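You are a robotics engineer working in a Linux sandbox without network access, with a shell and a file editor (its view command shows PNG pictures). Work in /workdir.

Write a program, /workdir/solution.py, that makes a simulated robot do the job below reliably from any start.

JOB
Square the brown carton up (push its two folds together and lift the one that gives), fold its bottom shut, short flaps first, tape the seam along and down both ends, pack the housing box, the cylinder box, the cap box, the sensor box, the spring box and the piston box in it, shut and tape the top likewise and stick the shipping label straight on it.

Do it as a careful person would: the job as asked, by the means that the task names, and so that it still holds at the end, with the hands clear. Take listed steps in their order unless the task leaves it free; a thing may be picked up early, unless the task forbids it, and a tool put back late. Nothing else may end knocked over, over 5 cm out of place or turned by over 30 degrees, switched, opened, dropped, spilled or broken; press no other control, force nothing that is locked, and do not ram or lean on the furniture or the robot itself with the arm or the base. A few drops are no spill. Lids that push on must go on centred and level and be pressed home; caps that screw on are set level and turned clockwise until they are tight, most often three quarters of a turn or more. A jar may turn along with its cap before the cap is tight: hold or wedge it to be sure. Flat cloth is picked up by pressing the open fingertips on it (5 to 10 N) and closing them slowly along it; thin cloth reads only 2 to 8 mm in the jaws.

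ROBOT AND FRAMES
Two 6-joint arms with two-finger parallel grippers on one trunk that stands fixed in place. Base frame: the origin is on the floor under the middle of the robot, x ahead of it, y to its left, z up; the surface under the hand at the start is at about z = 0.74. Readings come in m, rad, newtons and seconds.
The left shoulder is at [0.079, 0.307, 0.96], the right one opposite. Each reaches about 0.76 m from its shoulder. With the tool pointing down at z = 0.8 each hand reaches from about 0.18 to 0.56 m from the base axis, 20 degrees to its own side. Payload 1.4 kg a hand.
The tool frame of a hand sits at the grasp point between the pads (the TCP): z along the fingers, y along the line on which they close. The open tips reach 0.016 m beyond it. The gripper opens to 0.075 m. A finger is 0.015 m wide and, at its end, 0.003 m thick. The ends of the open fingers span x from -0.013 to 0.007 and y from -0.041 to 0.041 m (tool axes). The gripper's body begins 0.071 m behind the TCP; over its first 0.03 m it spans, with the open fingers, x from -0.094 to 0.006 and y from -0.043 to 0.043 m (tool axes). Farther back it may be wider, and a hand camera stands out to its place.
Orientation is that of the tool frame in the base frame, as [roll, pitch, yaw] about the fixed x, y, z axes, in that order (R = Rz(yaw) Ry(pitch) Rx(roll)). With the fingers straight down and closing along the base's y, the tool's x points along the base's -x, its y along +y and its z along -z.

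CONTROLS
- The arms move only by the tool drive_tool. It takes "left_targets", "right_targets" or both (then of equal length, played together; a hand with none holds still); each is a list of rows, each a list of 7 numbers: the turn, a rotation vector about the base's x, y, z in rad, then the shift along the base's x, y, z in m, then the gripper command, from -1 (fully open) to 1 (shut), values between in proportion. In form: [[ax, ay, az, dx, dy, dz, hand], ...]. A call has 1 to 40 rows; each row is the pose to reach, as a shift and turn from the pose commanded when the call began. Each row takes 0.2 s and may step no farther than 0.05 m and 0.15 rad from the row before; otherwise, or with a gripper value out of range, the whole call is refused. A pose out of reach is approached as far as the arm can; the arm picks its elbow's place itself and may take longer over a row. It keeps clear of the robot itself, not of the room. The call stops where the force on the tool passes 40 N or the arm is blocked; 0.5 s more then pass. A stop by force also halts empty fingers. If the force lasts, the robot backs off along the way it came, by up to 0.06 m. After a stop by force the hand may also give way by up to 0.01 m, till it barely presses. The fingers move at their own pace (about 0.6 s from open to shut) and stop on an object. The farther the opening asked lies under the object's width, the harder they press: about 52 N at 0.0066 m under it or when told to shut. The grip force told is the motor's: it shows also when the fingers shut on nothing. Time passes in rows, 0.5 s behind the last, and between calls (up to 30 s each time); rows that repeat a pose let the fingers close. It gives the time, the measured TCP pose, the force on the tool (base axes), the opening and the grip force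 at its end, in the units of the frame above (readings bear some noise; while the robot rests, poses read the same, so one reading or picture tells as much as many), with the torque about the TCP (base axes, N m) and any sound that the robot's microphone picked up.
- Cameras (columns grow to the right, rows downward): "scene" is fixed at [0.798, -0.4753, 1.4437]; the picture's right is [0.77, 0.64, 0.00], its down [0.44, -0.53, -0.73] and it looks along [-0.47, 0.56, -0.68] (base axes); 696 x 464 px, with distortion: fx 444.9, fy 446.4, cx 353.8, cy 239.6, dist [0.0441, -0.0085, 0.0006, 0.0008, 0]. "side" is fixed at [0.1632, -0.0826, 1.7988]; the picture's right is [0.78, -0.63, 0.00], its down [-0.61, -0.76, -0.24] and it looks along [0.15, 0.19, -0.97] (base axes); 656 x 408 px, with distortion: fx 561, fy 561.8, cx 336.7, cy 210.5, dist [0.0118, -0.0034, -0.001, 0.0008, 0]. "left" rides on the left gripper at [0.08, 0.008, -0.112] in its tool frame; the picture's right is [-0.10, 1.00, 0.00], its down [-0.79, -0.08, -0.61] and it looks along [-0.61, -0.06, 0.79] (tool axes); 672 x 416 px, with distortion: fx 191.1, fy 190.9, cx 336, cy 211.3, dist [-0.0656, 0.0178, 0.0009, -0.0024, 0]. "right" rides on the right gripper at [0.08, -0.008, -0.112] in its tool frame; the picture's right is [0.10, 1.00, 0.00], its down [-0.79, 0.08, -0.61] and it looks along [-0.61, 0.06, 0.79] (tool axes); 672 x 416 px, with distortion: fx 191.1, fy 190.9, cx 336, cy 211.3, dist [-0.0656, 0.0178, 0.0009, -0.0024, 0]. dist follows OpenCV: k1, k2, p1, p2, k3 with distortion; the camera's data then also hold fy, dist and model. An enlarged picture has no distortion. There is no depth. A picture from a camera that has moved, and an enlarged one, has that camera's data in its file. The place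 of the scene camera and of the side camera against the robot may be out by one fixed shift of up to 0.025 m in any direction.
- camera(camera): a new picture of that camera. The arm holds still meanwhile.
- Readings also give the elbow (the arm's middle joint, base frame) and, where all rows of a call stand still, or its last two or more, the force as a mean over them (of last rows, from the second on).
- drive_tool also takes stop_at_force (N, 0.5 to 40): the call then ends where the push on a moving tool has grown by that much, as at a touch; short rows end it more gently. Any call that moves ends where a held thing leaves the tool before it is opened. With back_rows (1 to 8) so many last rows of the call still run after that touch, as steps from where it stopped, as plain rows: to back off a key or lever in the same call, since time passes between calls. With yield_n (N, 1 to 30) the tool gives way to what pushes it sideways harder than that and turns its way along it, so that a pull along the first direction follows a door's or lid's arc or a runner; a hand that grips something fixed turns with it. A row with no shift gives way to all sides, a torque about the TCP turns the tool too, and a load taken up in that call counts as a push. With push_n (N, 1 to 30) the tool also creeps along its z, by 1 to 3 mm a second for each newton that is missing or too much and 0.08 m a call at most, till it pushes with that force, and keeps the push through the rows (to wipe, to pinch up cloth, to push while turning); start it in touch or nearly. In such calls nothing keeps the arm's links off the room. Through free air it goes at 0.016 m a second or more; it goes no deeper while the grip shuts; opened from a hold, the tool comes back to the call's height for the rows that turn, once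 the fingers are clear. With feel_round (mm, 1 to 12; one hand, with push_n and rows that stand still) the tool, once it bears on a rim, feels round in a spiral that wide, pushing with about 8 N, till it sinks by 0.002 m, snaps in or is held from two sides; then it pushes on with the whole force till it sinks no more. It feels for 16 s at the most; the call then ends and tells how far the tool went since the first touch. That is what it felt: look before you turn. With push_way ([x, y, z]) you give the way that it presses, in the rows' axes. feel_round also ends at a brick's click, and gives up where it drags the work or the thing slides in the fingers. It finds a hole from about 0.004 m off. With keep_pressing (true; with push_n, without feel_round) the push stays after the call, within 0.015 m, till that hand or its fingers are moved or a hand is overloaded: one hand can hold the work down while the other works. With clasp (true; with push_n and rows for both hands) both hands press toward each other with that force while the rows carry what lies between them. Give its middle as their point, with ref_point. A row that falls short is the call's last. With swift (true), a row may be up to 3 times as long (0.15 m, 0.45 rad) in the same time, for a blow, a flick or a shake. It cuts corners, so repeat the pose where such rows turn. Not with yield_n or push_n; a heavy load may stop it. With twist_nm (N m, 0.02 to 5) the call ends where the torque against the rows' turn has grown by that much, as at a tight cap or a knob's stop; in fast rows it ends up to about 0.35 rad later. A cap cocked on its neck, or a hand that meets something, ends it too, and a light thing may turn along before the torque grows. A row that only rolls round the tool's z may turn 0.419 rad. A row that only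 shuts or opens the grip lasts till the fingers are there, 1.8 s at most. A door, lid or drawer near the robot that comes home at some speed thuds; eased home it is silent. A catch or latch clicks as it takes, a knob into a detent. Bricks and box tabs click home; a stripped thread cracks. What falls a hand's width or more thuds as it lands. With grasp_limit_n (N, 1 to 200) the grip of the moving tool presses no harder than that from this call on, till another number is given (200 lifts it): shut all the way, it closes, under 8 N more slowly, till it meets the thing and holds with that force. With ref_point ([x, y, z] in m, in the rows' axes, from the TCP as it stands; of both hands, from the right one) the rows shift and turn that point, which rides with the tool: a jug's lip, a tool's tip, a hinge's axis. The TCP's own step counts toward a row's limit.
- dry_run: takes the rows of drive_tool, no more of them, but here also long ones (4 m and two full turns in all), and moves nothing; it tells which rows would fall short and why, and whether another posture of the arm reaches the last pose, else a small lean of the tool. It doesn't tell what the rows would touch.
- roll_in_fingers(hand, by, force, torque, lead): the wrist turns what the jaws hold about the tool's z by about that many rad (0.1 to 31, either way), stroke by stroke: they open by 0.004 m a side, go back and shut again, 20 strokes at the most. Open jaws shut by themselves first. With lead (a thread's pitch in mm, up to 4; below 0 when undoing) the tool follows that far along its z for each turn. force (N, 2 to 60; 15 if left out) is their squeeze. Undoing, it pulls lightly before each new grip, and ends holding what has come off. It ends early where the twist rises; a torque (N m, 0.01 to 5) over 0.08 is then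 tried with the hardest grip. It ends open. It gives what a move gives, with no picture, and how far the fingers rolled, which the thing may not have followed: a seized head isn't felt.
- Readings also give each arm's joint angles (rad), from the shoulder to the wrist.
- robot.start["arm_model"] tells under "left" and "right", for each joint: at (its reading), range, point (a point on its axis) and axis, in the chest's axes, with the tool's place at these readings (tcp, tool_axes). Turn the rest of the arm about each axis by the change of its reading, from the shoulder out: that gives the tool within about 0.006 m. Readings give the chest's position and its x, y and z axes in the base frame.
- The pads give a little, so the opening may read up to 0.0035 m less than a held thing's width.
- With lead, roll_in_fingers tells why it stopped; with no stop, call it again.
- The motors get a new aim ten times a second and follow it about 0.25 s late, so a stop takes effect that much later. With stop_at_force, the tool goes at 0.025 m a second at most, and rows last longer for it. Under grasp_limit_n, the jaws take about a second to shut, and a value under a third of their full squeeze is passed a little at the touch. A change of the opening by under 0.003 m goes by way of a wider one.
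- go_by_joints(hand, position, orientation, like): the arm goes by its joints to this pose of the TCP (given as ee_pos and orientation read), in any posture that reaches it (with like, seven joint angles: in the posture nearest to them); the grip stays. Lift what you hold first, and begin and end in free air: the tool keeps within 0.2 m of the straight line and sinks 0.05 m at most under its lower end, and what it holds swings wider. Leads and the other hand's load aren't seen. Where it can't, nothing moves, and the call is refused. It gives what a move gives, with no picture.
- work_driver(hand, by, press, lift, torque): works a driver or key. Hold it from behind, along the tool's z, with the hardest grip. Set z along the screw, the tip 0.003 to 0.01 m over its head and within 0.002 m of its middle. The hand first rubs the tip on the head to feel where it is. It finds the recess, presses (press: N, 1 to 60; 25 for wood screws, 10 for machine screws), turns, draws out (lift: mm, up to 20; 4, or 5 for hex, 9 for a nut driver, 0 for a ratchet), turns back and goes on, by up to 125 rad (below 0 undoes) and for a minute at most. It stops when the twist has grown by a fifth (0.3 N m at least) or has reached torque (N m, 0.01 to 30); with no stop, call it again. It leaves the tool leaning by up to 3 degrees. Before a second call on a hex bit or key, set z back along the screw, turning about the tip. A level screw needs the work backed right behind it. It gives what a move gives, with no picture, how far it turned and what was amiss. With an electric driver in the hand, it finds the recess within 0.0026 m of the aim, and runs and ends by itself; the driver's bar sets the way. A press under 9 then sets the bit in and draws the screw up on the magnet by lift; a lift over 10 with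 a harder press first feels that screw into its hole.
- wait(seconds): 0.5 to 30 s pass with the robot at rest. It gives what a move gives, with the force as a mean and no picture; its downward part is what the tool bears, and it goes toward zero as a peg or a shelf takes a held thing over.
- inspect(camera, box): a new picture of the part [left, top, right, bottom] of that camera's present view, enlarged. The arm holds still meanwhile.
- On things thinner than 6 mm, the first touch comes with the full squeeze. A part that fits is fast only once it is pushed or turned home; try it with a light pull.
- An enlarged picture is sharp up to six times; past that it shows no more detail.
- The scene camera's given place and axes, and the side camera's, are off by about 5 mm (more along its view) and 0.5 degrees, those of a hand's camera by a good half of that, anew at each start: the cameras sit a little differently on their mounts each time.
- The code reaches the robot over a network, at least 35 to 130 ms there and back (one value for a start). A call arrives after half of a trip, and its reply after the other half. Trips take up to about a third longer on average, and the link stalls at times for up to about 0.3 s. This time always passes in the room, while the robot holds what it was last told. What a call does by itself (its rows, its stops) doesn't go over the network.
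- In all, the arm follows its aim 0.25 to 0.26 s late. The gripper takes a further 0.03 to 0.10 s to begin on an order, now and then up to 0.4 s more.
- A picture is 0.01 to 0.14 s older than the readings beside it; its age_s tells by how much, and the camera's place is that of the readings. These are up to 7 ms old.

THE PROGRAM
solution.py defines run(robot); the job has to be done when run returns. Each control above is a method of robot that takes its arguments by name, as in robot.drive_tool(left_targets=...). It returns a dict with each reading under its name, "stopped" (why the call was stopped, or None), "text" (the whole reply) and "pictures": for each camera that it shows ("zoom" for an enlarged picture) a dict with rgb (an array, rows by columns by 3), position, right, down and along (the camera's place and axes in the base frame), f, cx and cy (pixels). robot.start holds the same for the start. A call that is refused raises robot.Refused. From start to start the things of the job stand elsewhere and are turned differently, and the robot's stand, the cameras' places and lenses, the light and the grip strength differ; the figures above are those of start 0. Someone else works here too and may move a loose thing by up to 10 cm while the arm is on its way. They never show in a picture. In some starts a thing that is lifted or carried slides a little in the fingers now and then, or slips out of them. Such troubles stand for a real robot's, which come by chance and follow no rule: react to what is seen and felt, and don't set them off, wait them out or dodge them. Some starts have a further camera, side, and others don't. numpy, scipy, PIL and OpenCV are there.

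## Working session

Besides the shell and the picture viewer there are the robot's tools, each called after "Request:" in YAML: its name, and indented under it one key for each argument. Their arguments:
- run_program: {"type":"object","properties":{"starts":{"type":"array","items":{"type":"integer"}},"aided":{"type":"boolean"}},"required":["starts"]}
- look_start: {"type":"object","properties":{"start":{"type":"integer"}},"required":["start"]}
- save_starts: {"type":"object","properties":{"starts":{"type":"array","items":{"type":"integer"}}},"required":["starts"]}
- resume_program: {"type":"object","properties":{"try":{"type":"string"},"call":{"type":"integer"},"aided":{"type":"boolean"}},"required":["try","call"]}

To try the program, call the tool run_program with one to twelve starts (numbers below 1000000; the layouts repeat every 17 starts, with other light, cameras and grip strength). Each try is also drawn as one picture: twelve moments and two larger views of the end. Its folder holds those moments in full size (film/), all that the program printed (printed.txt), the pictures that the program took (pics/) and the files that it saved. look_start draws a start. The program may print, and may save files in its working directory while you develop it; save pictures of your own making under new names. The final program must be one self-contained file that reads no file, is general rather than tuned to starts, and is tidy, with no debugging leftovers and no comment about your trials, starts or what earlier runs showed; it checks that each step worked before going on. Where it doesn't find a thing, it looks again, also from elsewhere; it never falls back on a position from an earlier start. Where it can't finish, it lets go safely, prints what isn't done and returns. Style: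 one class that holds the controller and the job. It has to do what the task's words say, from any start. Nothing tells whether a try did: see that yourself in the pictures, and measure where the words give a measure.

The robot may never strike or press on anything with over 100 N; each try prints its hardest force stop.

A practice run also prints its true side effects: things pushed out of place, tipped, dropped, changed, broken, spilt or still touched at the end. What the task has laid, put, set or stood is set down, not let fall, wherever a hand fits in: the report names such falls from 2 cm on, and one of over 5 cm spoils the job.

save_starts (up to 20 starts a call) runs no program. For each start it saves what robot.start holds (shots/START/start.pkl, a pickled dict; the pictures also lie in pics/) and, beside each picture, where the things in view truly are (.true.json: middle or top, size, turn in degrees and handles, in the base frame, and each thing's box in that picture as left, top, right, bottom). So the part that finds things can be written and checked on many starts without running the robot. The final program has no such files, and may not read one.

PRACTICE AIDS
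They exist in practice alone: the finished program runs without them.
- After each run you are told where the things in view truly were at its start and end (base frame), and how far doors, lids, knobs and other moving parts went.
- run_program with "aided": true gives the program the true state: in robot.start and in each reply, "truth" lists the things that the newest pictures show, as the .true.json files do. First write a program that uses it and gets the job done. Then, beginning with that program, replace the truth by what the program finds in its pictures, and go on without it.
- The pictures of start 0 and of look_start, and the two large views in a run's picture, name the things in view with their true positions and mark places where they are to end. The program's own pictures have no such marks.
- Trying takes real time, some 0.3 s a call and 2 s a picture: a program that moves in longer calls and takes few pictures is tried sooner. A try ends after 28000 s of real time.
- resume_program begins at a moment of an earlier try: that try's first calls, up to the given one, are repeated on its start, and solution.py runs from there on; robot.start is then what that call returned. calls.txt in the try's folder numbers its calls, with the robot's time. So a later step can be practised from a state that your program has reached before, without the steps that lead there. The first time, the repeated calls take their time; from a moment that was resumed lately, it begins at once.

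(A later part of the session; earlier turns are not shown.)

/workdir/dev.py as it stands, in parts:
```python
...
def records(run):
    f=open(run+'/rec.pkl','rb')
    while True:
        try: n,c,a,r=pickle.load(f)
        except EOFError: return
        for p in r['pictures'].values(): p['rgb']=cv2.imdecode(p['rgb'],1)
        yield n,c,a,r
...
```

```bash
cd /workdir && cat src/g_survey.py src/h_carton.py
```

```text
    # ------------------------------------------------------------ survey

    def survey(self):
        """Finds the things, and from many views of them the errors of the arms and cameras."""
        for camera, picture in self.cameras.items():
            self.develop(camera, picture)
        self.carton, self.places = None, {}
        views = self.look_round(OVER_MIDDLE + OVER_SIDE)
        for hand in HANDS:
            self.find_mount(hand, [view for view in views if view["camera"] == hand])
        for middle in patches(mosaic(views, "card", 0.01), 0.24, self.haunt("carton"), 1):
            found = (self.find("carton", [view], np.linalg.norm(FLOOR - middle, axis=2) < 0.3, 0.72)[0]
                     for view in best_views(views, vec(*middle, TABLE), 0.22, 8))
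            self.places.update(islice((("carton", place) for place in found if place is not None), 1))
        if not self.places:
            raise RuntimeError("the flat carton was not found")
        self.calibrate(views)
        for swing in (None, -0.7, -1.2, 0.3):
            if swing and len(self.places) < len(SOUGHT):
                self.map_table(views)
                views += self.look_round([(swing, 0.1, 1.6, 1.3, 1.57, 0)])
            for name in SOUGHT:
                if name not in self.places and (place := self.find(name, views, self.haunt(name))[0]) is not None:
                    self.places[name] = place
        if len(self.places) < len(SOUGHT):
            raise RuntimeError("not found: " + ", ".join(name for name in SOUGHT if name not in self.places))
        self.calibrate(views)
        self.map_table(views)
        self.gun_place = self.places["gun"]
        self.done.add("survey")

    def look_round(self, postures):
        """Views from the fixed cameras, and from the idle hands in those of the postures that have room."""
        views, idle = [], [hand for hand in HANDS if not self.busy(hand)]
        self.park(*idle[:-1])
        for hand in reversed(idle):
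            for posture in postures:
                aim = self.aim_at(hand, posture)._replace(opening=WIDE)
                own, other = self.body(hand, aim), self.body(OTHER[hand], self.aims[OTHER[hand]])
                if self.clearance(own, other, STAND) > -0.01 and gap(own.hand, planes(self.obstacles())) > 0.015:
                    self.travel(hand, aim)
                    views.append(self.look(hand))
            self.park(hand)
        return views + [self.look(camera) for camera in self.cameras if camera not in HANDS]

    def find_mount(self, hand, views):
        """Sets the place of a hand's camera by the last 60 pixels of each open finger, dark in all its views."""
        view, errors = views[0], self.errors[hand]
        grey = np.median([each["rgb"].mean(2) for each in views], 0)
        pos, rot = self.true_pose(hand, view["read"])
        tips = pos + np.array([FINGERTIP, FINGERTIP * (1, -1, 1)]) @ rot.T
        seen = []
        for pixel in project(view, tips):
            patch = cv2.resize(cv2.getRectSubPix(grey, (41, 41), pixel.tolist()), None, fx=8, fy=8)
            blobs = cv2.connectedComponents(np.uint8(patch < np.percentile(patch, (2, 60)).mean()))[1]
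            topmost = np.argwhere(blobs == blobs.flat[patch.argmin()])[:60 * 8 ** 2]
            seen.append(pixel + (topmost.mean(0)[::-1] + 0.5) / 8 - 20.5)

        def residuals(shift):
            pose = self.camera_pose(view, np.r_[errors[:6], shift, errors[9:]])
            return np.r_[(project(view, tips, pose) - seen).ravel() / 0.3, shift / 0.004]

        errors[6:9] = least_squares(residuals, np.zeros(3), np.full(3, 1e-4))

    def calibrate(self, views):
        """Takes in one view after another, refining the cameras' errors and the things' places together."""
        doubts = {**{name: ARM_DOUBT if name in HANDS else CAMERA_DOUBT for name in self.errors},
                  **{name: PLACE_DOUBT for name in self.places}, "view": VIEW_DOUBT}
        ends = np.cumsum([len(doubt) for doubt in doubts.values()])
        slots = {name: slice(end - len(doubts[name]), end) for name, end in zip(doubts, ends)}
        state = np.concatenate([*self.errors.values(), *self.places.values(), np.zeros(6)])
        prior = np.diag(np.concatenate(list(doubts.values())) ** 2)
        covariance = prior.copy()
        reaches = (0.015, 0.008, 0.004) if len(self.places) > 1 else (0.05, 0.04, 0.025, 0.012, 0.006)

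        def model(x):
            return [part for name in self.places for part in THINGS[name].model(*x[slots[name]])]

        def pose_of(x):
            pos, rot = self.camera_pose(view, x[slots[view["camera"]]])
            return pos + x[-6:-3], from_rotvec(x[-3:]) @ rot

        for view in views:
            state[-6:], covariance[-6:], covariance[:, -6:] = 0, prior[-6:], prior[:, -6:]
            if view["camera"] not in HANDS:
                place, view["pose"] = state[slots["carton"]], pose_of(state)
                seen = search([view], flat_parts, place[:2], 0.07, place[2:])[0]
                state[slots[view["camera"]]][:2] += place[:2] - seen[1:3]
            x, narrowed, view["share"] = fit([view], model, state, covariance, reaches, pose_of=pose_of)
            if view["share"] > 0.5:
                state, covariance = x, (narrowed + narrowed.T) / 2
        self.places = {name: state[slots[name]] for name in self.places}
        self.carton = flat_carton(*self.places["carton"])
        self.errors = {name: state[slots[name]] for name in self.errors}
        for view in views:
            view["pose"] = self.camera_pose(view, self.errors[view["camera"]])

    def haunt(self, name, anywhere=False):
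        """The region of FLOOR in which to seek a thing; boxes are on the board, unless they may be `anywhere`."""
        left, right = (np.linalg.norm(FLOOR - SHOULDER[hand][:2], axis=2) for hand in HANDS)
        region = left < 0.62 if name in BOXES and anywhere else np.minimum(left, right) < 0.7
        if "board" in self.places and not anywhere:
            region &= footprint(board_parts(*self.places["board"])) == (name in BOXES)
        return region & ~footprint(self.obstacles([name, "board"])[1:])

    def map_table(self, views):
        """Maps how far each spot is from the rim of the table, and from walls and tall things."""
        def square(size):
            return np.ones((size, size), np.uint8)

        bare = cv2.medianBlur((mosaic(views, "table", 0) > 0.5).astype(np.uint8), 5)
        top = cv2.morphologyEx(bare | footprint(self.obstacles()[1:], 0.01), cv2.MORPH_CLOSE, square(13))
        top = cv2.morphologyEx(top, cv2.MORPH_OPEN, square(5))
        ray = FLOOR / (np.linalg.norm(FLOOR, axis=2, keepdims=True) + 1e-9)
        nearer = sum(on_floor(top, FLOOR * share) for share in np.linspace(0, 1, 40)) > 0
        farther = sum(on_floor(top, FLOOR + ray * step) for step in np.linspace(0, 0.8, 40)) > 0
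        room = top | farther & ~nearer | (FLOOR[..., 0] < 0.3) & (np.abs(FLOOR[..., 1]) < 0.47)
        room = cv2.dilate(cv2.morphologyEx(room, cv2.MORPH_CLOSE, square(5)), square(3))
        self.table, self.room = depth_within(top), depth_within(room)

    # ------------------------------------------------------------ working on the carton

    def refind(self, views, model, guess, spread, screens, widely):
        """Fits a model that begins with x, y and yaw, seeking it round about if need be: numbers and share."""
        found = [fit(views, model, guess, spread, screens=screens)[::2]]
        middle = np.mean([part.pos for part in model(guess)], 0)
        for view in best_views(views, middle, 0.15, 2) if widely and found[0][1] < 0.72 else ():
            for _, *place in search([view], lambda *site: model(np.r_[site, guess[3:]]), guess[:2], 0.14,
                                    guess[2] + np.arange(-48, 49, 8), screens, 0.01)[:3]:
                found.append(fit(views, model, np.r_[place, guess[3:]], spread, screens=screens)[::2])
        return max(found, key=lambda result: result[1] + 0.12 * (result is found[0]))

    def fit_carton(self, views, carton, widely):
        def shaped(x):
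            return carton._replace(site=x[:3], corner=x[3], upper=x[4:])

        spread = np.r_[PLACE_DOUBT, 0.5 if carton.lower or carton.corner < 5 else 8,
                       np.where(np.abs(carton.upper) < 10, 2, 12)]
        x, share = self.refind(views, lambda x: shaped(x).parts(), np.r_[carton.site, carton.corner, carton.upper],
                               spread, self.obstacles(["carton", "board"])[1:], widely)
        return shaped(x), share

    def merit(self, views, carton, share):
        """How well a state of the carton explains the views: by its outline, what it covers and its inner edges."""
        parts, others = carton.parts(), self.obstacles(["carton"])[1:]
        return share + sum(cover(view, parts, others, self.carton.centre()) / 0.02
                           + inner_edges(view, parts, others) / 330 for view in views)

    def see(self):
        """Looks at the carton with all cameras: it is in one of the `outcomes`, and in the first if held down."""
        self.outcomes = self.outcomes or (self.carton,)
        states = self.outcomes[:1] if self.aims["left"].force.any() else self.outcomes
        self.carton = states[0]
        x, y, height = self.carton.centre()
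        site, idle = vec(x, y, self.carton.site[2]), [hand for hand in HANDS if not self.busy(hand)]
        self.approach(*at_site(site, self.steps_for(watching(height, site[2], idle), site, ())))
        views = self.watch(states[0].centre(), 0.27) + [self.look(hand) for hand in idle]
        for widely in (False, True):
            carton, share = max((self.fit_carton(views, state, widely) for state in states),
                                key=lambda seen: self.merit(views, *seen))
            if share > 0.72:
                break
        if share < 0.5:
            raise RuntimeError("the carton is not as it should be")
        self.carton, self.outcomes = carton, ()
        for name in ("gun", "board"):
            if name in self.places:
                self.update(name, views)
        return views

    def update(self, name, views, widely=False):
        """Corrects a thing's place by the views; tells whether they show it."""
        place, share = max((self.refind(views, lambda x: THINGS[name].model(*x), self.places[name] + (0, 0, by),
                                        PLACE_DOUBT, self.obstacles([name, "board"])[1:], widely)
                            for by in ((0, 90) if name in BLOCKS else (0,))), key=lambda found: found[1])
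        if share > 0.65:
            self.places[name] = place
        return share > 0.65

    def approach(self, step):
        """Takes the hands to a step, first the one that would be in the other's way."""
        def room(hand):
            other = OTHER[hand]
            return self.clearance(self.body(hand, getattr(step, hand)), self.body(other, self.aims[other]), STAND)

        for hand in sorted(aims_of(step), key=room, reverse=True):
            self.travel(hand, getattr(step, hand))

    def steps_for(self, recipe, site, without=("carton",)):
        plan = self.plan([recipe], site, without)
        if plan.margin < -0.02:
            raise RuntimeError("there is no room to work")
        return plan.steps[0]

    def begin(self, recipe, *changes):
        """Goes to a recipe's first step, checks from there where the carton is, and gives the steps at that site.

        Each of the `changes` tells how the carton may be after them.
        """
        steps = self.steps_for(recipe, self.carton.site)
        self.park(*set(HANDS) - set(aims_of(steps[0])))
        self.approach(at_site(self.carton.site, steps)[0])
        views = self.watch(self.carton.centre(), 0.27) + [self.look(hand) for hand in aims_of(steps[0])]
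        seen, share = self.fit_carton(views, self.carton, False)
        if share < 0.45 or np.linalg.norm(seen.centre() - self.carton.centre()) > 0.015:
            raise RuntimeError("the carton has moved")
        self.carton, self.outcomes = seen, (*(seen._replace(**change) for change in changes), seen)
        return at_site(seen.site, steps)

    def perform(self, recipe, *changes):
        """Goes through a recipe and looks what has come of it."""
        self.move(*self.begin(recipe, *changes))
        self.see()

    def site_for(self, recipes, enough):
        """A better site for these recipes than the carton's own, or None if that has room enough."""
        here = min(self.plan(recipes, self.carton.site).margin,
                   *self.footing(rim_balls(self.carton), planes(self.obstacles(["carton"])), self.carton.site))
        if here > enough:
            return None
        there = self.plan(recipes, self.carton.site, roaming=self.carton)
        return there.site if there.margin > here + 0.005 else None

    def fingertip(self, hand):
        pos, rot = self.true_pose(hand)
        return pos + rot @ CORNER

    def span(self):
        return np.linalg.norm(self.fingertip("left") - self.fingertip("right"))

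    def square_up(self):
        for enough in (0.004, -0.002, -0.006) if self.carton.corner < 12 else ():
            site = self.site_for([squaring(), hoisting()], enough)
            if site is None:
                break
            self.perform(carrying(pressing(), pressing(), seen_from(self.carton.site, site), 1.8), {"site": site})
        steps = self.begin(squaring(), {"corner": 88}, {"corner": 35})
        touch, push, lift, finish = steps[:3], steps[3:7], steps[7:9], steps[9:]
        self.move(*touch)
        for hand in HANDS:
            self.errors[hand][14] += np.clip(TABLE - self.fingertip(hand)[2], -0.004, 0.004)
        self.move(*push)
        flat = self.span()
        if flat < LENGTH + WIDTH - 0.028:
            raise RuntimeError("a fingertip slipped off its fold")
        for harder in (1.05, 1.2, 1.35):
            self.move(Step(*(aim._replace(force=harder * aim.force) for aim in lift[0][:2]), 0.008, 2), lift[1])
            if flat - self.span() > 0.004:
                break
        if not 0.004 < flat - self.span() < 0.045:
            self.move(lift[0], *push[::-1], touch[1])
            raise RuntimeError("the carton did not open")
        self.move(*finish)
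        self.see()

    def stand_up(self):
        site = self.plan([tucking(TABLE + RIM, 170), pinching(90), dangling()], TUCKING_SITE,
                         roaming=self.carton._replace(lying=False)).site
        self.perform(carrying(hoisting(self.carton.corner), dangling(), seen_from(self.carton.site, site)),
                     {"site": site, "lying": False})

    def tuck_bottom(self):
        square, tuck = self.carton._replace(corner=90), tucking(TABLE + RIM, 170)
        if max(square.upper) < 12:
            site = self.plan([tuck, pinching(90), towing(TABLE + RIM)], square.site, roaming=square).site
            self.perform(carrying(pinching(self.carton.corner), pinching(92), seen_from(square.site, site)),
                         {"site": site, "corner": 90})
        self.perform(tuck, {"upper": (90, 0, 90, 0)})

    def lay_down(self):
        self.make_room([ROLL_DOWN, ROLL_OVER], TAPING_SITE)
        site = self.carton.site + OFF_MIDDLE * heading(self.carton.site[2] + 90)
        self.perform(ROLL_DOWN, Carton(site, 90, lower=90)._asdict())

    def turn_upright(self):
        self.make_room([ROLL_OVER], TAPING_SITE)
        site = self.carton.site - OFF_MIDDLE * heading(self.carton.site[2] + 90)
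        self.perform(ROLL_OVER, {"site": site, "lying": False})

    def tow(self, recipes, liked, reserved=()):
        """Drags the carton to where these recipes have most room, by its far flap if that stands upright."""
        centre, friction = self.carton.centre()[2], 0.3 + 0.25 * len(self.done & set(BOXES))
        hold = clasping(centre * Z) if self.carton.lying or max(self.carton.upper[1::2]) > 12 else towing(centre)
        site = self.plan([*recipes, hold], liked, roaming=self.carton, reserved=reserved).site
        if not alike(site, self.carton.site):
            self.perform(carrying(hold, hold, seen_from(self.carton.site, site), friction), {"site": site})

    def make_room(self, recipes, liked, reserved=(), anyway=False):
        """Tows the carton if the recipes lack room where it is."""
        if anyway or self.plan(recipes, self.carton.site).margin < -0.014:
            self.tow(recipes, liked, reserved)

    def tuck_top(self):
        tuck = tucking(TABLE + FACE, 124)
        self.tow([tuck], TUCKING_SITE)
        self.perform(tuck, *({"upper": (right, 0, left, 0)} for right, left in ((65, 65), (65, 15), (15, 65))))

    # ------------------------------------------------------------ taking things up

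    def locate(self, name):
        """Looks all over the table for a thing that is not where it was; gives its name as it now stands, or None."""
        stances = [stance for stance in THINGS if stance.startswith(name)]
        self.places = {other: place for other, place in self.places.items() if other not in stances}
        views = self.look_round(OVER_MIDDLE + OVER_SIDE)
        place, merit, stance = max(((*self.find(stance, views, self.haunt(name, True), 0.55), stance)
                                    for stance in stances), key=lambda found: found[1])
        if merit < 0.27:
            return None
        self.places[stance] = place
        return stance

    def take(self, name, recipe):
        """Takes up a thing by a recipe in the frame of its place, after a look from just above it."""
        for _ in range(4):
            if name not in self.places:
                raise RuntimeError(f"the {name} is not where it was")
            place = self.places[name]
            turns = (0, 180) if name in BLOCKS else (0,)
            plan = min((self.plan([recipe], place + (0, 0, by), [name, "board"]) for by in turns),
                       key=lambda plan: np.linalg.norm(plan.costs))
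            if plan.margin < -0.03:
                del self.places[name]
                raise RuntimeError(f"the {name} is out of reach")
            self.places[name], steps = plan.site, plan.steps[0]
            self.approach(at_site(plan.site, steps)[0])
            views = self.watch(vec(*place[:2], TABLE), 0.27) + [self.look(hand) for hand in aims_of(steps[0])]
            if not (self.update(name, views, True) or any(self.update(name, [view]) for view in views[::-1])):
                del self.places[name]
            elif alike(self.places[name], plan.site):
                self.update(name, views[-1:])
                off_board = np.any(np.abs(seen_from(self.places["board"], self.places[name])[:2]) > BOARD_SIZE / 2)
                self.move(*at_site(self.places[name], steps, (TABLE - BOARD_TOP) * (name in BLOCKS and off_board)))
                return self.places.pop(name)
        raise RuntimeError(f"the {name} does not lie still")

    def true_grasp(self, hand, parts, grasp):
        """How a hand truly holds a thing with these parts, as its own camera shows."""
        views, (pos, rot) = [self.look(hand)], self.true_pose(hand)

        def changed(x):
            return grasp[0] + x[:3], from_rotvec(x[3:]) @ grasp[1]

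        def model(x):
            axes = rot @ changed(x)[1].T
            return [part._replace(pos=pos - axes @ changed(x)[0], rot=axes) for part in parts]

        x, _, share = fit(views, model, np.zeros(6), (0.008, 0.001, 0.004, 0.015, 0.06, 0.015))
        return changed(x if share > 0.4 else np.zeros(6))

    def gun_grasp(self):
        return self.true_grasp("right", gun_parts("gun", 0, 0, 0), GUN_GRASP)

    def fetch_gun(self):
        """Sees to it that the gun lies on its own side and within reach, bringing it back to its place if need be."""
        stances = [*GUN_STANCES, "gun"]
        for _ in stances:
            stance = next((name for name in stances if name in self.places), None) or self.locate("gun")
            if stance is None:
                raise RuntimeError("the tape gun is not to be seen")
            place, without = self.places[stance], [stance, "board"]
            if stance == "gun" and self.plan([taking_gun()], place, ["carton", *without]).margin > -0.02:
                return
            grasp = min(handle_grasps(stance), key=lambda grasp: np.linalg.norm(np.r_[
                self.plan([fetching_gun(stance, grasp)], place, without).costs,
                self.plan([tipping_gun(stance, grasp)], self.gun_place, without).costs]))
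            self.fetched = stance, grasp
            self.take(stance, fetching_gun(stance, grasp))
            self.put_gun_back()

    # ------------------------------------------------------------ sealing

    def seal(self, end):
        """Shuts the long flaps that face up and tapes them."""
        centre = self.carton.centre()[2]
        shutting, *later = {"bottom": (shutting_bottom, ROLL_DOWN, ROLL_OVER),
                            "top": (shutting_top, labelling(PINCHES[1]))}[end]
        self.fetch_gun()
        bent = max(self.carton.upper[1], 0)
        shutting = shutting(bent) if bent < 30 else shutting_again(centre, bent)
        self.make_room([shutting, taping(centre), *later], TAPING_SITE, [self.room_for_gun()], anyway=bent < 12)
        changes = [{"upper": (90, far, 90, near)} for far, near in ((90, 90), (50, 50), (90, 25), (45, 8), (15, 50))]
        if min(self.carton.upper[1::2]) < 72:
            self.perform(shutting, *changes)
        self.outcomes = tuple(self.carton._replace(**change) for change in changes)
        if min(self.carton.upper[1::2]) < 55:
            raise RuntimeError("the long flaps did not shut")
        self.carton, self.outcomes = self.outcomes[0], self.outcomes[:2]
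        self.fetched = None
        place = self.take("gun", taking_gun())
        if self.plan([taking_gun()], self.gun_place, ()).margin < -0.01:
            self.gun_place = place
        self.tape()
        self.put_gun_back()
        if not np.nanmin(self.tape_profile(self.see())) > 0.2:
            raise RuntimeError("the tape has a gap")
        self.done.add(end)

    def room_for_gun(self):
        """The space that the carton must leave for the hand that takes the gun."""
        body = self.body("right", at_site(self.places["gun"], taking_gun().steps(0.058))[1].right)
        return shadow(np.vstack([body.hand, body.links]) + (0, 0, 0, 0.008), self.carton.centre()[2] + FACE)

    def tape(self):
        centre, site = self.carton.centre()[2], self.carton.site
        self.travel("right", at_site(site, self.steps_for(taping(centre), site))[0].right)
        above, hold, *steps = at_site(site, self.steps_for(taping(centre, self.gun_grasp()), site))
        if not self.busy("left"):
            self.travel("left", above.left)
            self.move(hold)
        self.move(above._replace(left=None), *steps)

    def tape_profile(self, views):
        """How much yellower the seam is than the card beside it, from the left leg's end to the right one's."""
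        top, rot = self.carton.centre() + FACE * Z, turn(Z, self.carton.site[2])
        depths = np.arange(0.014, 0.036, 0.01)
        spots = ([(-END * X - depth * Z, -X) for depth in depths[::-1]]
                 + [(x * X, Z) for x in np.linspace(-0.1, 0.1, 21)] + [(END * X - depth * Z, X) for depth in depths])
        profile = np.full(len(spots), np.nan)
        for index, (spot, normal) in enumerate(spots):
            points = top + (spot + np.outer((-0.008, 0.008, -0.045, 0.045), Y)) @ rot.T
            for view in views:
                pixels, facing = project(view, points), unit(view["pose"][0] - points[0]) @ rot @ normal
                if facing > 0.25 and sample(view["free"], pixels).min() > 0.9:
                    yellow = sample(view["tone"], pixels) @ (1, -1, 0)
                    profile[index] = np.fmax(profile[index], yellow[:2].min() - yellow[2:].mean())
        return profile

    def put_gun_back(self):
        """Lays the gun in its place; one that had fallen is tipped over there, and has to be sought anew."""
        self.park("left")
        place = self.gun_place
        if self.fetched:
            steps = at_site(place, self.steps_for(tipping_gun(*self.fetched), place, ()))
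            self.approach(steps[0])
            self.move(*steps)
            return
        self.approach(at_site(place, self.steps_for(taking_gun(), place))[-1])
        above, beside, down, low, high = at_site(place, self.steps_for(taking_gun(self.gun_grasp()), place))
        self.move(high, low._replace(pace=0.012), down._replace(pace=0.004, hold=1, grips=None))
        self.places["gun"] = place
        self.move(beside._replace(hold=3), above)
        self.update("gun", [self.look("right")], True)

    # ------------------------------------------------------------ packing and labelling

    def pack(self, name):
        if not self.busy("left"):
            stance = name if name in self.places else self.locate(name)
            if stance is None and np.linalg.norm((self.lost_at - self.carton.centre())[:2]) < END:
                self.done.add(name)
                return
            if stance in FALLEN:
                yaw = self.take(stance, laying(stance))[2] + 90 * stance.endswith("end")
                self.places[name] = vec(*self.aims["left"].pos[:2], yaw)
            self.make_room([stowing(box) for box in BOXES if box not in self.done], PACKING_SITE,
                           anyway=not self.done & set(BOXES))
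            self.park("right")
            self.take(name, taking_box(name))
        self.approach(at_site(self.carton.site, self.steps_for(stowing(name), self.carton.site))[0])
        grasp = self.true_grasp("left", box_parts(name, 0, 0, 0), box_grasp(name))
        self.move(*self.begin(stowing(name, grasp[0] - box_grasp(name)[0])))
        self.done.add(name)

    def lay_label(self):
        self.park("left")
        if not self.busy("right"):
            if "label" not in self.places and not self.locate("label"):
                raise RuntimeError("the label is not to be seen")
            self.pinch = max(PINCHES, key=lambda pinch: min(
                self.plan([taking_label(pinch)], self.places["label"], ["label", "board"]).margin, 0)
                + 0.1 * min(self.plan([labelling(pinch)], self.carton.site).margin, 0))
            self.make_room([labelling(self.pinch)], TAPING_SITE)
            self.places["label"] = self.take("label", taking_label(self.pinch))
        above, *steps = self.steps_for(labelling(self.pinch), self.carton.site)
        self.approach(*at_site(self.carton.site, [above]))
        views = self.watch(self.carton.centre() + 0.08 * Z, 0.2) + [self.look("right")]
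        seen, share = self.fit_carton(views, self.carton, False)
        if share < 0.45 or not alike(seen.site, self.carton.site):
            raise RuntimeError("the carton has moved")
        hanging, _, share = fit(
            views, lambda x: label_parts(LABEL_SPOT + vec(0.016, 0, x[3]), x[4], *x[:3] + self.pinch.turned),
            np.r_[self.carton.site, CARTON_TOP + 0.079, 46], (0.01, 0.01, 10, 0.004, 4))
        if share < 0.4:
            raise RuntimeError("the label does not hang in the fingers as it should")
        self.move(*at_site(seen.site, at_site(seen_from(hanging[:3], self.carton.site), steps)))
        self.done.add("laid")

    def press_label(self):
        views, site = self.see(), self.carton.site + self.pinch.turned
        place, share = self.refind(views, lambda x: label_parts(CARTON_TOP * Z, 0, *x),
                                   site + turn(Z, site[2]) @ LABEL_SPOT, PLACE_DOUBT, (), True)
        if share < 0.5:
            raise RuntimeError("the label is not on the carton")
        steps = at_site(place, self.steps_for(dabbing(), place))
        self.park("left")
        self.approach(steps[0])
        self.move(*steps)
        self.done.add("pressed")
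```

```bash
cd /workdir && cat dev.py; tail -40 runs/096_start7/log.txt | cut -c1-220; cat /tmp/t2.py; cat tools/lg.sh
```

```text
"""dev wrapper: builds job from src/, logs calls, compares with truth, saves state for resume"""
import sys,os,glob,pickle,json,time,traceback,copy
os.environ.setdefault('OMP_NUM_THREADS','1'); os.environ.setdefault('OPENBLAS_NUM_THREADS','1')
SRC=''.join(open(_f).read() for _f in sorted(glob.glob(os.environ.get('SRCDIR','/workdir/src')+'/*.py'))); open('job.py','w').write(SRC); exec(compile(SRC,os.path.abspath('job.py'),'exec'))
def f3(v,n=3): return ('['+' '.join(f'{x:.{n}f}' for x in v)+']').replace('-0 ','0 ').replace('-0]','0]')
Load.__new__.__defaults__=(None,200)
def qn(r): return getattr(r.steps,'__qualname__','gun')
def restore(s,res):
    s.lost_at=ZERO; s.unsure=set(); s.done={'survey'}; s.outcomes=(); s.fetched=None; s.__dict__.update(pickle.load(open(res,'rb'))); s.__dict__.setdefault('gun_place',s.places.get('gun'))
    s.aims={h:a if a.load.centre is not None else a._replace(load=NO_LOAD) for h,a in s.aims.items()}
class Dev(Packer):
    def __init__(s,robot,res=None):
        s.fh=open('log.txt','w'); s.rec=open('rec.pkl','wb'); s.n=0; s.truth={}; s.seen={}; s.t0=time.time(); s.npic=0
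        if res:
            restore(s,res); s.robot=robot
        else:
            super().__init__(robot); s.note('start',{},robot.start)
    def log(s,*a): print(*a,file=s.fh,flush=True)
    def keep(s,tag):
        pickle.dump({k:v for k,v in s.__dict__.items() if k not in('robot','fh','rec','t0','npic','V','chunk','after','roller','stop','maxfail','nfail')},open(f'state_{tag}.pkl','wb'))
        s.log(f'=== {tag} call {s.n} t={s.readings["time_s"]:.0f} real={time.time()-s.t0:.0f} cpu={time.process_time():.0f}')
    def note(s,control,a,r):
        pickle.dump((s.n,control,a,{**r,'pictures':{k:{**p,'rgb':cv2.imencode('.png',p['rgb'])[1]} for k,p in (r.get('pictures') or {}).items() if control in('start','camera','inspect')}}),s.rec); s.rec.flush()
        o=[]
        if control not in('camera','inspect'): s.fresh=set()
        for t in r.get('truth') or []:
            k=t['name']; s.truth[k]=t; s.fresh.add(k)
            if 'now' in t:
                a=''.join(w[0] if w!='back' else 'k' for w in k.split()[2:]); b=t['now']
                if a not in('kw','rw') and abs(s.seen.get(a,0)-b)>1.5: o.append(f'{a}={b:.0f}'); s.seen[a]=b
            elif 'centre' in t and 'hose' not in k:
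                a=k.split()[-1] if 'box' not in k else k.split()[0]; b=np.r_[np.array(t['centre'])*1e3,t['yaw'],t['tilt']]
                if k in s.seen and np.abs(s.seen[k]-b).max()>2.5: o.append(a+f3(b,0)); s.seen[k]=b
                s.seen.setdefault(k,b)
        if any(x.startswith('carton') for x in o): o=[x for x in o if not x.startswith(tuple(BOXES))]
        return ' '.join(o)
    def call(s,control,**a):
        r=super().call(control,**a); s.n+=1; s.extra=s.note(control,a,r)
        ex=[l[:160] for l in r['text'].split('\n') if l and not l.startswith(('stops so far','left_','right_','chest','time_s','left joints allow','right joints allow','taken','hardest press','head pan'))]
        if ex and control=='drive_tool': s.extra+=' !! '+' | '.join(ex)
        if control!='drive_tool' and s.extra: s.log(f'#{s.n}',s.extra)
        return r
    chunk=40
    def drive(s,steps):
        n=len(next(iter(steps.values()))); k=40 if any(f.name=='travel' for f in traceback.extract_stack()) else s.chunk if s.n<getattr(s,'chunk_till',1e9) else 40
        for i in range(0,n,k): s.drive1({h:P[i:i+k] for h,P in steps.items()})
    after=None
    def drive1(s,steps):
        try: super().drive(steps)
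        finally:
            fr=[f for f in traceback.extract_stack() if f.filename.endswith('job.py') and f.name not in('move','travel','drive','settle')] or traceback.extract_stack()[-3:-2]
            o=f'#{s.n} {fr[-1].name[:7]}'
            for h,P in steps.items():
                p,R=s.true_pose(h); a=P[-1]; F=np.array(s.readings[h+'_force']); e=(p+R@a.at-a.pos-a.rot@a.at)*1e3
                o+=f' {h[0].upper()}'+(f'e{f3(e,0)}' if abs(e).max()>3 else '')+(f'F{f3(F,0)}' if abs(F).max()>4 else '')
                if s.readings[h+'_grip_force']>3 and s.opening(h)>.0002: o+=f" op{s.opening(h)*1e3:.1f}"
            if s.after==s.roller: s.roller(' '.join(re.findall('heard: (.*)',s.extra)))
            elif not(fr[-1].name in('survey','park','approach') and not s.extra):
                s.log(o,s.extra)
                if s.after: s.after()
    def fit_carton(s,views,carton,widely):
        c,sh=super().fit_carton(views,carton,widely); o=f'   fit{len(views)}{"W"*widely} {sh:.2f} {f3(c.site*[1e3,1e3,1],0)} c{c.corner:.0f} {f3(c.upper,0)}'
        t=s.true_carton()
        if t: o+=' err'+f3(np.r_[(c.centre()-t[0]-s.gauge)*1e3,wrap(c.site[2]-t[1],180)],0)
        if sh>.45: s.log(o)
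        s.npic+=1; cv2.imwrite(f'fit{s.n}_{s.npic}.jpg',np.hstack([crop(v,c.parts(),c.centre(),.24,360) for v in views])); return c,sh
    def true_carton(s):
        W={k:s.truth['brown carton'+k] for k in('',' back wall',' left wall',' right wall') if 'brown carton'+k in s.fresh}
        for a,b in(('',' back wall'),(' left wall',' right wall')):
            if a in W and b in W: p,q=np.array(W[a]['centre']),np.array(W[b]['centre']); return (p+q)/2,(azimuth(q-p) if a else W[a]['yaw'])
    def plan(s,recipes,site,*a,**k):
        t=time.time(); p=super().plan(recipes,site,*a,**k)
        if (p.margin<.006 or k.get('roaming')) and 'spy' not in qn(recipes[0]): s.log(f'   plan {" ".join(qn(r)[:7] for r in recipes)} m{p.margin*1e3:.0f}',f3(p.site*[1e3,1e3,1],0) if k.get('roaming') else '',f'{time.time()-t:.0f}s')
        return p
    def stages(s,*names):
        for n in names:
            try: getattr(s,n.split('-')[0])(*n.split('-')[1:]) if isinstance(n,str) else n()
            except Exception as e:
                s.log('FAIL',n,repr(e) if isinstance(e,RuntimeError) else repr(e)+' '.join(f'{f.name}:{f.lineno}' for f in traceback.extract_tb(e.__traceback__))); s.keep('fail'); s.carton and s.watch(s.carton.centre(),.25); return False
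            if n=='survey': s.compare()
            s.keep(n if isinstance(n,str) else n.__name__)
        return True
    gauge=np.zeros(3); nstage=0; stop=None
    def attempt(s,action):
        n='-'.join([action.func.__name__,*action.args]) if isinstance(action,partial) else action.__name__
        if n==s.stop: raise SystemExit
        def act():
            try: action()
            except Exception as e:
                s.log('FAIL',n,repr(e)[:200],' '.join(f'{f.name}:{f.lineno}' for f in traceback.extract_tb(e.__traceback__)[1:5 if isinstance(e,RuntimeError) else 20])); s.nfail=getattr(s,'nfail',0)+1; s.keep(f'fail{s.n}')
                if s.nfail>s.maxfail: s.carton and s.watch(s.carton.centre(),.25); raise SystemExit
                raise
        ok=super().attempt(act)
        if ok and n=='survey': s.compare()
        if ok: s.keep(n+(str(s.n) if n=='recover' or os.path.exists(f'state_{n}.pkl') else ''))
        return ok
    maxfail=3
    def work(s):
        if type(s).__name__=='Dev': sys.stdout=open(os.devnull,'w')
        try: super().work(); s.log('END',[w for w,_ in s.undone()][:1])
        except SystemExit: s.log('STOPPED')
        if s.carton and type(s).__name__=='Dev': cv2.imwrite('end.png',np.hstack([crop(v,None,s.carton.centre(),.17,320) for v in s.watch(s.carton.centre(),.2)]))
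    def tape_profile(s,views):
        p=super().tape_profile(views); s.log('   tape',f3(p[[0,1,2,3,8,13,18,23,24,25,26]]*100,0),f'min{np.nanmin(p)*100:.0f}'); cv2.imwrite(f'tape{s.n}.png',unroll(s,views)); return p
    def true_grasp(s,hand,parts,grasp):
        g=super().true_grasp(hand,parts,grasp); s.log('   grasp',f3((g[0]-grasp[0])*1e3,0),f3(np.degrees(to_rotvec(g[1]@grasp[1].T)),0)); return g
    def fingertip(s,h):
        p=super().fingertip(h)
        if traceback.extract_stack()[-2].name=='square_up': s.log(f'   touch {h} {(p[2]-TABLE)*1e3:.1f}')
        return p
    def gun_grasp(s): s.grasp=super().gun_grasp(); return s.grasp
    def roller(s,x=''):
        a=s.aims['right']; p,R=s.true_pose('right'); g=getattr(s,'grasp',GUN_GRASP); G=R@g[1].T; C=turn(Z,-s.carton.site[2]); top=s.carton.centre()+FACE*Z
        o=f"#{s.n} {x} tilt{np.degrees(np.arctan2(-G[2,0],(C@G)[0,0])):.0f} ax{f3(np.degrees(C@G[:,2])[::2],0)} aim{f3(C@(a.pos+a.rot@a.at-top)*1e3,0)} is{f3(C@(p+R@a.at-top)*1e3,0)}"
        if 'red tape gun' in s.fresh: o+=' true-est'+f3(C@(s.truth['red tape gun']['centre']+s.gauge-p+G@g[0])*1e3,0)
        s.log(o)
    def compare(s):
        t=s.truth.get('brown carton back wall')
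        if t: s.gauge=np.r_[(s.places['carton']+.075*heading(s.places['carton'][2])-t['centre'])[:2],0]
        o=''
        for n,p in s.places.items():
            t=s.truth.get({'carton':'brown carton','gun':'red tape gun','label':'shipping label','board':'order board'}.get(n,n+' box'))
            if t:
                c=np.array(t['centre'])+(.075*heading(t['yaw']) if n=='carton' else 0)
                o+=f' {n[:3]}'+f3(np.r_[(p[:2]-c[:2])*1e3,wrap(p[2]-t['yaw']-(90 if n=='label' else 0),360 if n in('gun','label') else 180)],0)
        s.log('err',o)
def paint(v,parts,dim=True):
    im=np.ascontiguousarray((v['rgb']*((.7+.3*v['free'][...,None]) if dim else 1))[...,::-1].astype(np.uint8))
    if parts:
        o=outline(v,parts)
        for p,i in zip(o.pixel,o.inner): cv2.circle(im,tuple(np.round(p).astype(int).tolist()),1,(255,0,255) if i else (0,0,255),-1)
    return im
def records(run):
    f=open(run+'/rec.pkl','rb')
    while True:
        try: n,c,a,r=pickle.load(f)
        except EOFError: return
        for p in r['pictures'].values(): p['rgb']=cv2.imdecode(p['rgb'],1)
        yield n,c,a,r
class Replay:
    Refused=ValueError
    def __init__(s,run): s.it=records(run); s.start=next(s.it)[3]
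    def __getattr__(s,k):
        def f(**a):
            n,c,_,r=next(s.it); assert c==k,(n,c,k); return r
        return f
def crop(v,parts,p,r,size=260):
    c=project(v,p)[0]; k=size/2/(r*v['focal'][0]/max(.05,(p-v['pose'][0])@v['pose'][1][:,2]))
    im=cv2.warpAffine(np.ascontiguousarray((v['rgb']*(.8+.2*v['free'][...,None]))[...,::-1]),np.array([[k,0,size/2-k*c[0]],[0,k,size/2-k*c[1]]]),(size,size),flags=cv2.INTER_CUBIC).clip(0,255).astype(np.uint8)
    if parts:
        o=outline(v,parts)
        for q,i in zip((o.pixel-c)*k+size/2,o.inner): cv2.circle(im,tuple(np.round(q).astype(int).tolist()),1,(255,255,0) if i else (255,0,255),-1)
    return im
def roll(d,x,z,tilt,along=0,up=0,y=-.003,**how):
    a=holding(GUN_LOAD,d.grasp,vec(x,y,d.carton.centre()[2]+FACE+z),turn(Y,tilt)@turn(X,90),ROLLER,vec(along,0,up))
    d.move(*at_site(d.carton.site,[Step(right=a,**{'pace':.006,**how})]))
def shot(d,p,r,cams=('scene','side'),size=300):
    p=d.carton.centre()+turn(Z,d.carton.site[2])@vec(*p)
    vs=[v for v in d.watch(p,r) if v['camera'] in cams]+[d.look(h) for h in HANDS if h in cams]
    d.V=getattr(d,'V',[])+[np.vstack([(255*(crop(v,None,p,r,size)/255)**.75).astype(np.uint8) for v in vs])]; cv2.imwrite('/workdir/v/a.png',np.hstack(d.V))
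def unroll(d,views,c=None):
    """the seam's band, unrolled: left wall, top, right wall; best view of each"""
    c=c or d.carton; o=[]; R=turn(Z,c.site[2]); top=c.centre()+FACE*Z
    vv=np.arange(.06,-.06,-.001)[:,None,None]*Y
    for n,P in((-X,-END*X+np.arange(-.09,0,.001)[:,None]*Z),(Z,np.arange(-END,END,.001)[:,None]*X),(X,END*X-np.arange(0,.09,.001)[:,None]*Z)):
        Q=top+(P+vv)@R.T; m=Q.mean((0,1))
        v=max(views,key=lambda v:sample(v['free'],project(v,Q)).mean()**3*min(v['focal'][0],900)*((v['pose'][0]-m)@R@n)/np.linalg.norm(v['pose'][0]-m)**2)
        im=sample(v['rgb'],project(v,Q)); im=(im*150/np.median(im[...,0])).clip(0,255); im[:4,::10]=255; o+=[im,0*im[:,:2]]
    return np.hstack(o)[...,::-1].astype(np.uint8)
def tips(d):
    def f(x=''):
        C=turn(Z,-d.carton.site[2]); o=f'#{d.n}'; O=vec(*d.carton.site[:2],TABLE)
        for h in HANDS:
            a=d.aims[h]; p,R=d.true_pose(h); o+=f' {h[0].upper()}{f3(C@(p+R@a.at-O)*1e3,0)}z{(a.pos+a.rot@a.at-O)[2]*1e3:.0f} F{f3((C@d.readings[h+"_force"])[::2],0)}'
        t=d.truth['brown carton']; w=[d.truth['brown carton '+k+' wall']['now'] for k in('left','right') if 'brown carton '+k+' wall' in d.fresh]
        d.log(o,f"c{f3(C@(t['centre']+d.gauge-O)*1e3,0)} y{wrap(t['yaw']-d.carton.site[2]):.0f} t{t['tilt']:.0f} w{f3(w[:1],1)}")
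    d.roller=d.after=f
def walls(d):
    def f(x=''):
        T=d.truth; o=f'#{d.n}'
        c={k:np.array(T['brown carton'+k]['centre'])+d.gauge for k in('',' back wall',' left wall',' right wall')}
        up=unit(c[' back wall']-c['']); u=unit(c[' right wall']-c[' left wall']); ax=unit(cross(up,u)); n=cross(ax,up)
        for h in HANDS:
            a=d.aims[h]; p,R=d.true_pose(h); q=p+R@a.at-c[f' {h} wall']
            o+=f' {h[0].upper()}{f3(np.array([q@n,q@ax,q@up])*1e3,0)} F{f3(turn(Z,-d.carton.site[2])@d.readings[h+"_force"],0)}'
        d.log(o,f"z{(c[''][2]+c[' back wall'][2])/2*1e3:.0f} t{np.degrees(np.arcsin(-ax[2])):.0f} c{np.degrees(np.arccos(up@u)):.0f}",sum('brown carton'+k in d.fresh for k in c))
    d.roller=d.after=f
def _span(s):
    v=Packer.span(s); C=turn(Z,-s.carton.site[2]); O=vec(*s.carton.site[:2],TABLE)
    s.log(f'   span{v*1e3:.0f}',*[f3(C@(p+R@CORNER-O)*1e3,1) for p,R in map(s.true_pose,HANDS)]); return v
Dev.span=_span
def true_roller(T):
    """roller centre relative to the true top centre of the carton, and the gun's true tilt"""
    g=T['red tape gun']; c=np.array(g['centre']); h=np.array(g['handles'][0])-c
    f,b=(np.array(T['brown carton'+k]['centre']) for k in('',' back wall')); psi=wrap(T['brown carton']['yaw']+50,180)-50; C=turn(Z,-psi); h=C@h
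    tilt=np.degrees(np.arctan2(h[2],-h[0]))+HANDLE_OFF
    return C@(c-(f+b)/2)-FACE*Z+turn(Y,tilt)@turn(X,90)@ROLLER,tilt
HANDLE_OFF=10.5
#6 look_ro RF[-4 -5 -3] 
#8 look_ro R 
#9 look_ro R 
#11 look_ro R 
#13 look_ro R 
#15 look_ro R 
#17 look_ro R 
#19 look_ro R 
#20 look_ro RF[4 3 0] 
#23 look_ro LF[-5 7 -3] 
#25 look_ro L 
#27 look_ro L 
#29 look_ro L 
#30 look_ro L 
#32 look_ro L 
#34 look_ro LF[-5 -1 0] 
#36 look_ro L 
#38 look_ro L 
#40 look_ro L 
#41 look_ro L 
err  car[-18 -4 0] boa[-16 -1 0] hou[-18 -1 0] cyl[-18 -1 0] cap[-18 -1 0] spr[-20 -2 2] pis[-19 -2 1] sen[-18 -2 0] gun[-17 -2 0] lab[-18 -1 0]
=== survey call 45 t=129 real=105 cpu=18
#50 take RF[2 0 -4] op22.1 gun[481 -545 837 -104 0]
   plan run.<lo m-27  0s
FAIL <function run.<locals>.upset at 0x7faf33b3fd80> RuntimeError('there is no free way for the right hand')
=== fail call 50 t=158 real=122 cpu=20
#53 look_ro L 
#55 look_ro L 
#57 look_ro LF[3 -5 1] 
#59 look_ro L 
#60 look_ro L 
#62 look_ro L 
#64 look_ro L 
#66 look_ro L 
#68 look_ro LF[5 0 2] 
#70 look_ro L 
#71 look_ro L 
#73 park Le[35 67 -69] gun[478 -536 826 -105 3] !! stopped in row 10 (left hand): the force on the tool passed its limit at 40 N (the readings are from after the stop); the commanded pose is now the measured one
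FAIL fetch_gun RuntimeError('stopped in row 10 (left hand): the force on the tool passed its limit at 40 N (the readings are from after the stop); the commanded pose is now the measured one')
=== fail call 73 t=221 real=178 cpu=21
import sys; sys.path.insert(0,'/workdir/tools')
from pl import *
from fake import dry
import cProfile,pstats
d=dry(sys.argv[1],sys.argv[2]); d.keep=lambda t:d.log(t,f'{time.process_time():.0f}'); d.stop=(sys.argv[3:] or [None])[0]
d.work()
print(' | '.join(l.strip()[:400] for l in open('log.txt') if not l.startswith(('#','==='))))
# lg.sh RUN from to [width]
awk -v a=$2 -v b=$3 '/^#/{n=substr($1,2)+0} /^===/{n=$4+0} n>=a&&n<=b' /workdir/runs/$1/log.txt | grep -v "look_ro\|^===\|fit.W" | sed 's/; the commanded pose is now the measured one//;s/out of reach, approached as far as the arm can: row [0-9]* //' | uniq | cut -c1-${4:-170}
```

```bash
mkdir -p /tmp/w && cd /tmp/w && cat > /tmp/a1.py <<'E'
import sys; sys.path.insert(0,'/workdir')
from dev import *
for n,c,a,r in records('/workdir/runs/096_start7'):
    if n>=68:
        print(n,c,{k:(len(v) if isinstance(v,list) else v) for k,v in a.items()})
        if 'left_ee_pos' in r:
            print('  L',r['left_ee_pos'],r['left_joint angles'],r['left_force'],' R',r['right_ee_pos'],r['right_joint angles'])
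E
python3 /tmp/a1.py; grep -n "^PARKED\|^OVER_" -A2 /workdir/src/*.py; cat /workdir/runs/096_start7/solution.py 2>/dev/null | head -60; ls /workdir/runs/096_start7
```

```text
68 drive_tool {'left_targets': 24, 'grasp_limit_n': 200}
  L [0.3204, 0.3298, 0.981] [-0.197, -0.099, 0.0, 1.901, 1.302, 1.702, 1.703] [5.2, 0.3, 2.1]  R [0.4754, -0.5038, 0.8487] [-0.351, 0.716, 0.0, 1.388, 0.941, 1.597, -1.621]
69 camera {'camera': 'left'}
70 drive_tool {'left_targets': 40, 'grasp_limit_n': 200}
  L [0.3086, 0.3789, 0.9007] [0.202, -0.103, 0.0, 2.48, 0.473, 2.251, -0.717] [1.2, -1.1, 0.0]  R [0.4754, -0.5039, 0.8489] [-0.353, 0.716, 0.0, 1.388, 0.941, 1.597, -1.621]
71 drive_tool {'left_targets': 5, 'grasp_limit_n': 200}
  L [0.2985, 0.4152, 0.9281] [0.098, -0.195, 0.0, 2.499, 0.501, 2.297, -0.993] [1.2, -2.1, -0.5]  R [0.4754, -0.5039, 0.8489] [-0.353, 0.716, 0.0, 1.388, 0.941, 1.597, -1.621]
72 camera {'camera': 'left'}
73 drive_tool {'left_targets': 34, 'grasp_limit_n': 200}
  L [0.2861, 0.4125, 0.9199] [0.03, -0.241, 0.0, 2.471, 0.579, 2.154, -0.84] [-0.6, 0.6, -3.1]  R [0.4719, -0.4945, 0.8367] [-0.351, 0.733, 0.0, 1.398, 0.948, 1.553, -1.621]
74 inspect {'camera': 'scene', 'box': 4}
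75 inspect {'camera': 'side', 'box': 4}
/workdir/src/d_aims.py:113:PARKED = vec(-0.25, -0.1, 1.9, 1.34, 1.57, -0.25)
/workdir/src/d_aims.py:114:OVER_MIDDLE = [(0.9, 0.45, 1.3, 1.3, 1.57, 0.9), (1.0, 0.5, 1.4, 1.3, 2.2, 0.3), (0.8, 0.5, 1.3, 1.2, 1.7, -1.5),
/workdir/src/d_aims.py-115-               (-0.2, -0.4, 2.7, 0.0, 0.8, -0.7), (0.5, 0.2, 2.3, -0.2, 0.9, 1.0), (-0.1, 0.4, 2.0, 1.2, 1.1, 0.8)]
/workdir/src/d_aims.py:116:OVER_SIDE = [(-0.25, 0.0, 1.75, 1.35, 1.57, 0.1), (-0.2, -0.1, 1.9, 1.3, 1.7, 1.7), (0.1, -0.2, 2.5, 0.5, 2.3, -1.0)]
/workdir/src/d_aims.py-117-
/workdir/src/d_aims.py-118-# How far the readings may be out. An arm: its joints' zeros, its camera's mount and its own mount.
import sys; sys.path.insert(0,'/workdir')
from dev import *
def run(robot):
    d=Dev(robot); S=int(re.search(r'start(\d+)',os.getcwd()).group(1))
    def upset():
        g=handle_grasps('gun')[1]; r=tipping_gun('gun',g); a={7:112,5:90}[S]; up={7:.05,5:0}[S]
        r=Recipe(lambda *c,f=r.steps:at_site(ZERO,f(*c)[:3]+f(*c)[3:4]*(S==5),up),[(a-3,a,a+3),(-.04,0,.1),(-.03,0,.1),(-70,-30,70)])
        d.take('gun',fetching_gun('gun',g)); st=at_site(d.gun_place,d.plan([r],d.gun_place,()).steps[0]); d.approach(st[0]); d.move(*st); d.let_go(); d.park('right')
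    def label():
        d.pinch=PINCHES[2]; d.take('label',taking_label(d.pinch)); site=vec(.43,-.08,-40)
        d.approach(at_site(site,labelling(d.pinch).steps())[0])
        vs=d.watch(vec(.43,-.08,.9),.2)+[d.look('right')]
        m=lambda x: label_parts(LABEL_SPOT + vec(0.016, 0, x[3]), x[4], *x[:3] + d.pinch.turned)
        x,_,sh=fit(vs,m,np.r_[site, CARTON_TOP + 0.079, 46], (0.01, 0.01, 10, 0.004, 4)); d.log('hang',f3(x),sh)
        cv2.imwrite('hang.png',np.hstack([crop(v,m(x),m(x)[0].pos,.11,400) for v in vs]))
    if S==9: d.stages('survey',label)
    else: d.stages('survey',upset); d.stages('fetch_gun')
calls.txt
film
film.png
job.py
log.txt
pics
printed.txt
rec.pkl
solution.py
state_fail.pkl
state_survey.pkl
```

```bash
cd /workdir && ls runs/096_start7/film runs/096_start7/pics | tail -50; cat runs/096_start7/printed.txt | tail -20 | cut -c1-300
```

```text
038_left.json
038_left.png
042_left.json
042_left.png
045_left.json
045_left.png
048_left.json
048_left.png
050_left.json
050_left.png
053_left.json
053_left.png
057_left.json
057_left.png
060_scene.json
060_scene.png
061_side.json
061_side.png
064_zoom.json
064_zoom.png
065_zoom.json
065_zoom.png
066_right.json
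066_right.png
068_zoom.json
068_zoom.png
070_zoom.json
070_zoom.png
072_left.json
072_left.png
075_left.json
075_left.png
077_left.json
077_left.png
081_left.json
081_left.png
084_left.json
084_left.png
086_left.json
086_left.png
088_left.json
088_left.png
091_left.json
091_left.png
094_left.json
094_left.png
097_zoom.json
097_zoom.png
098_zoom.json
098_zoom.png
```

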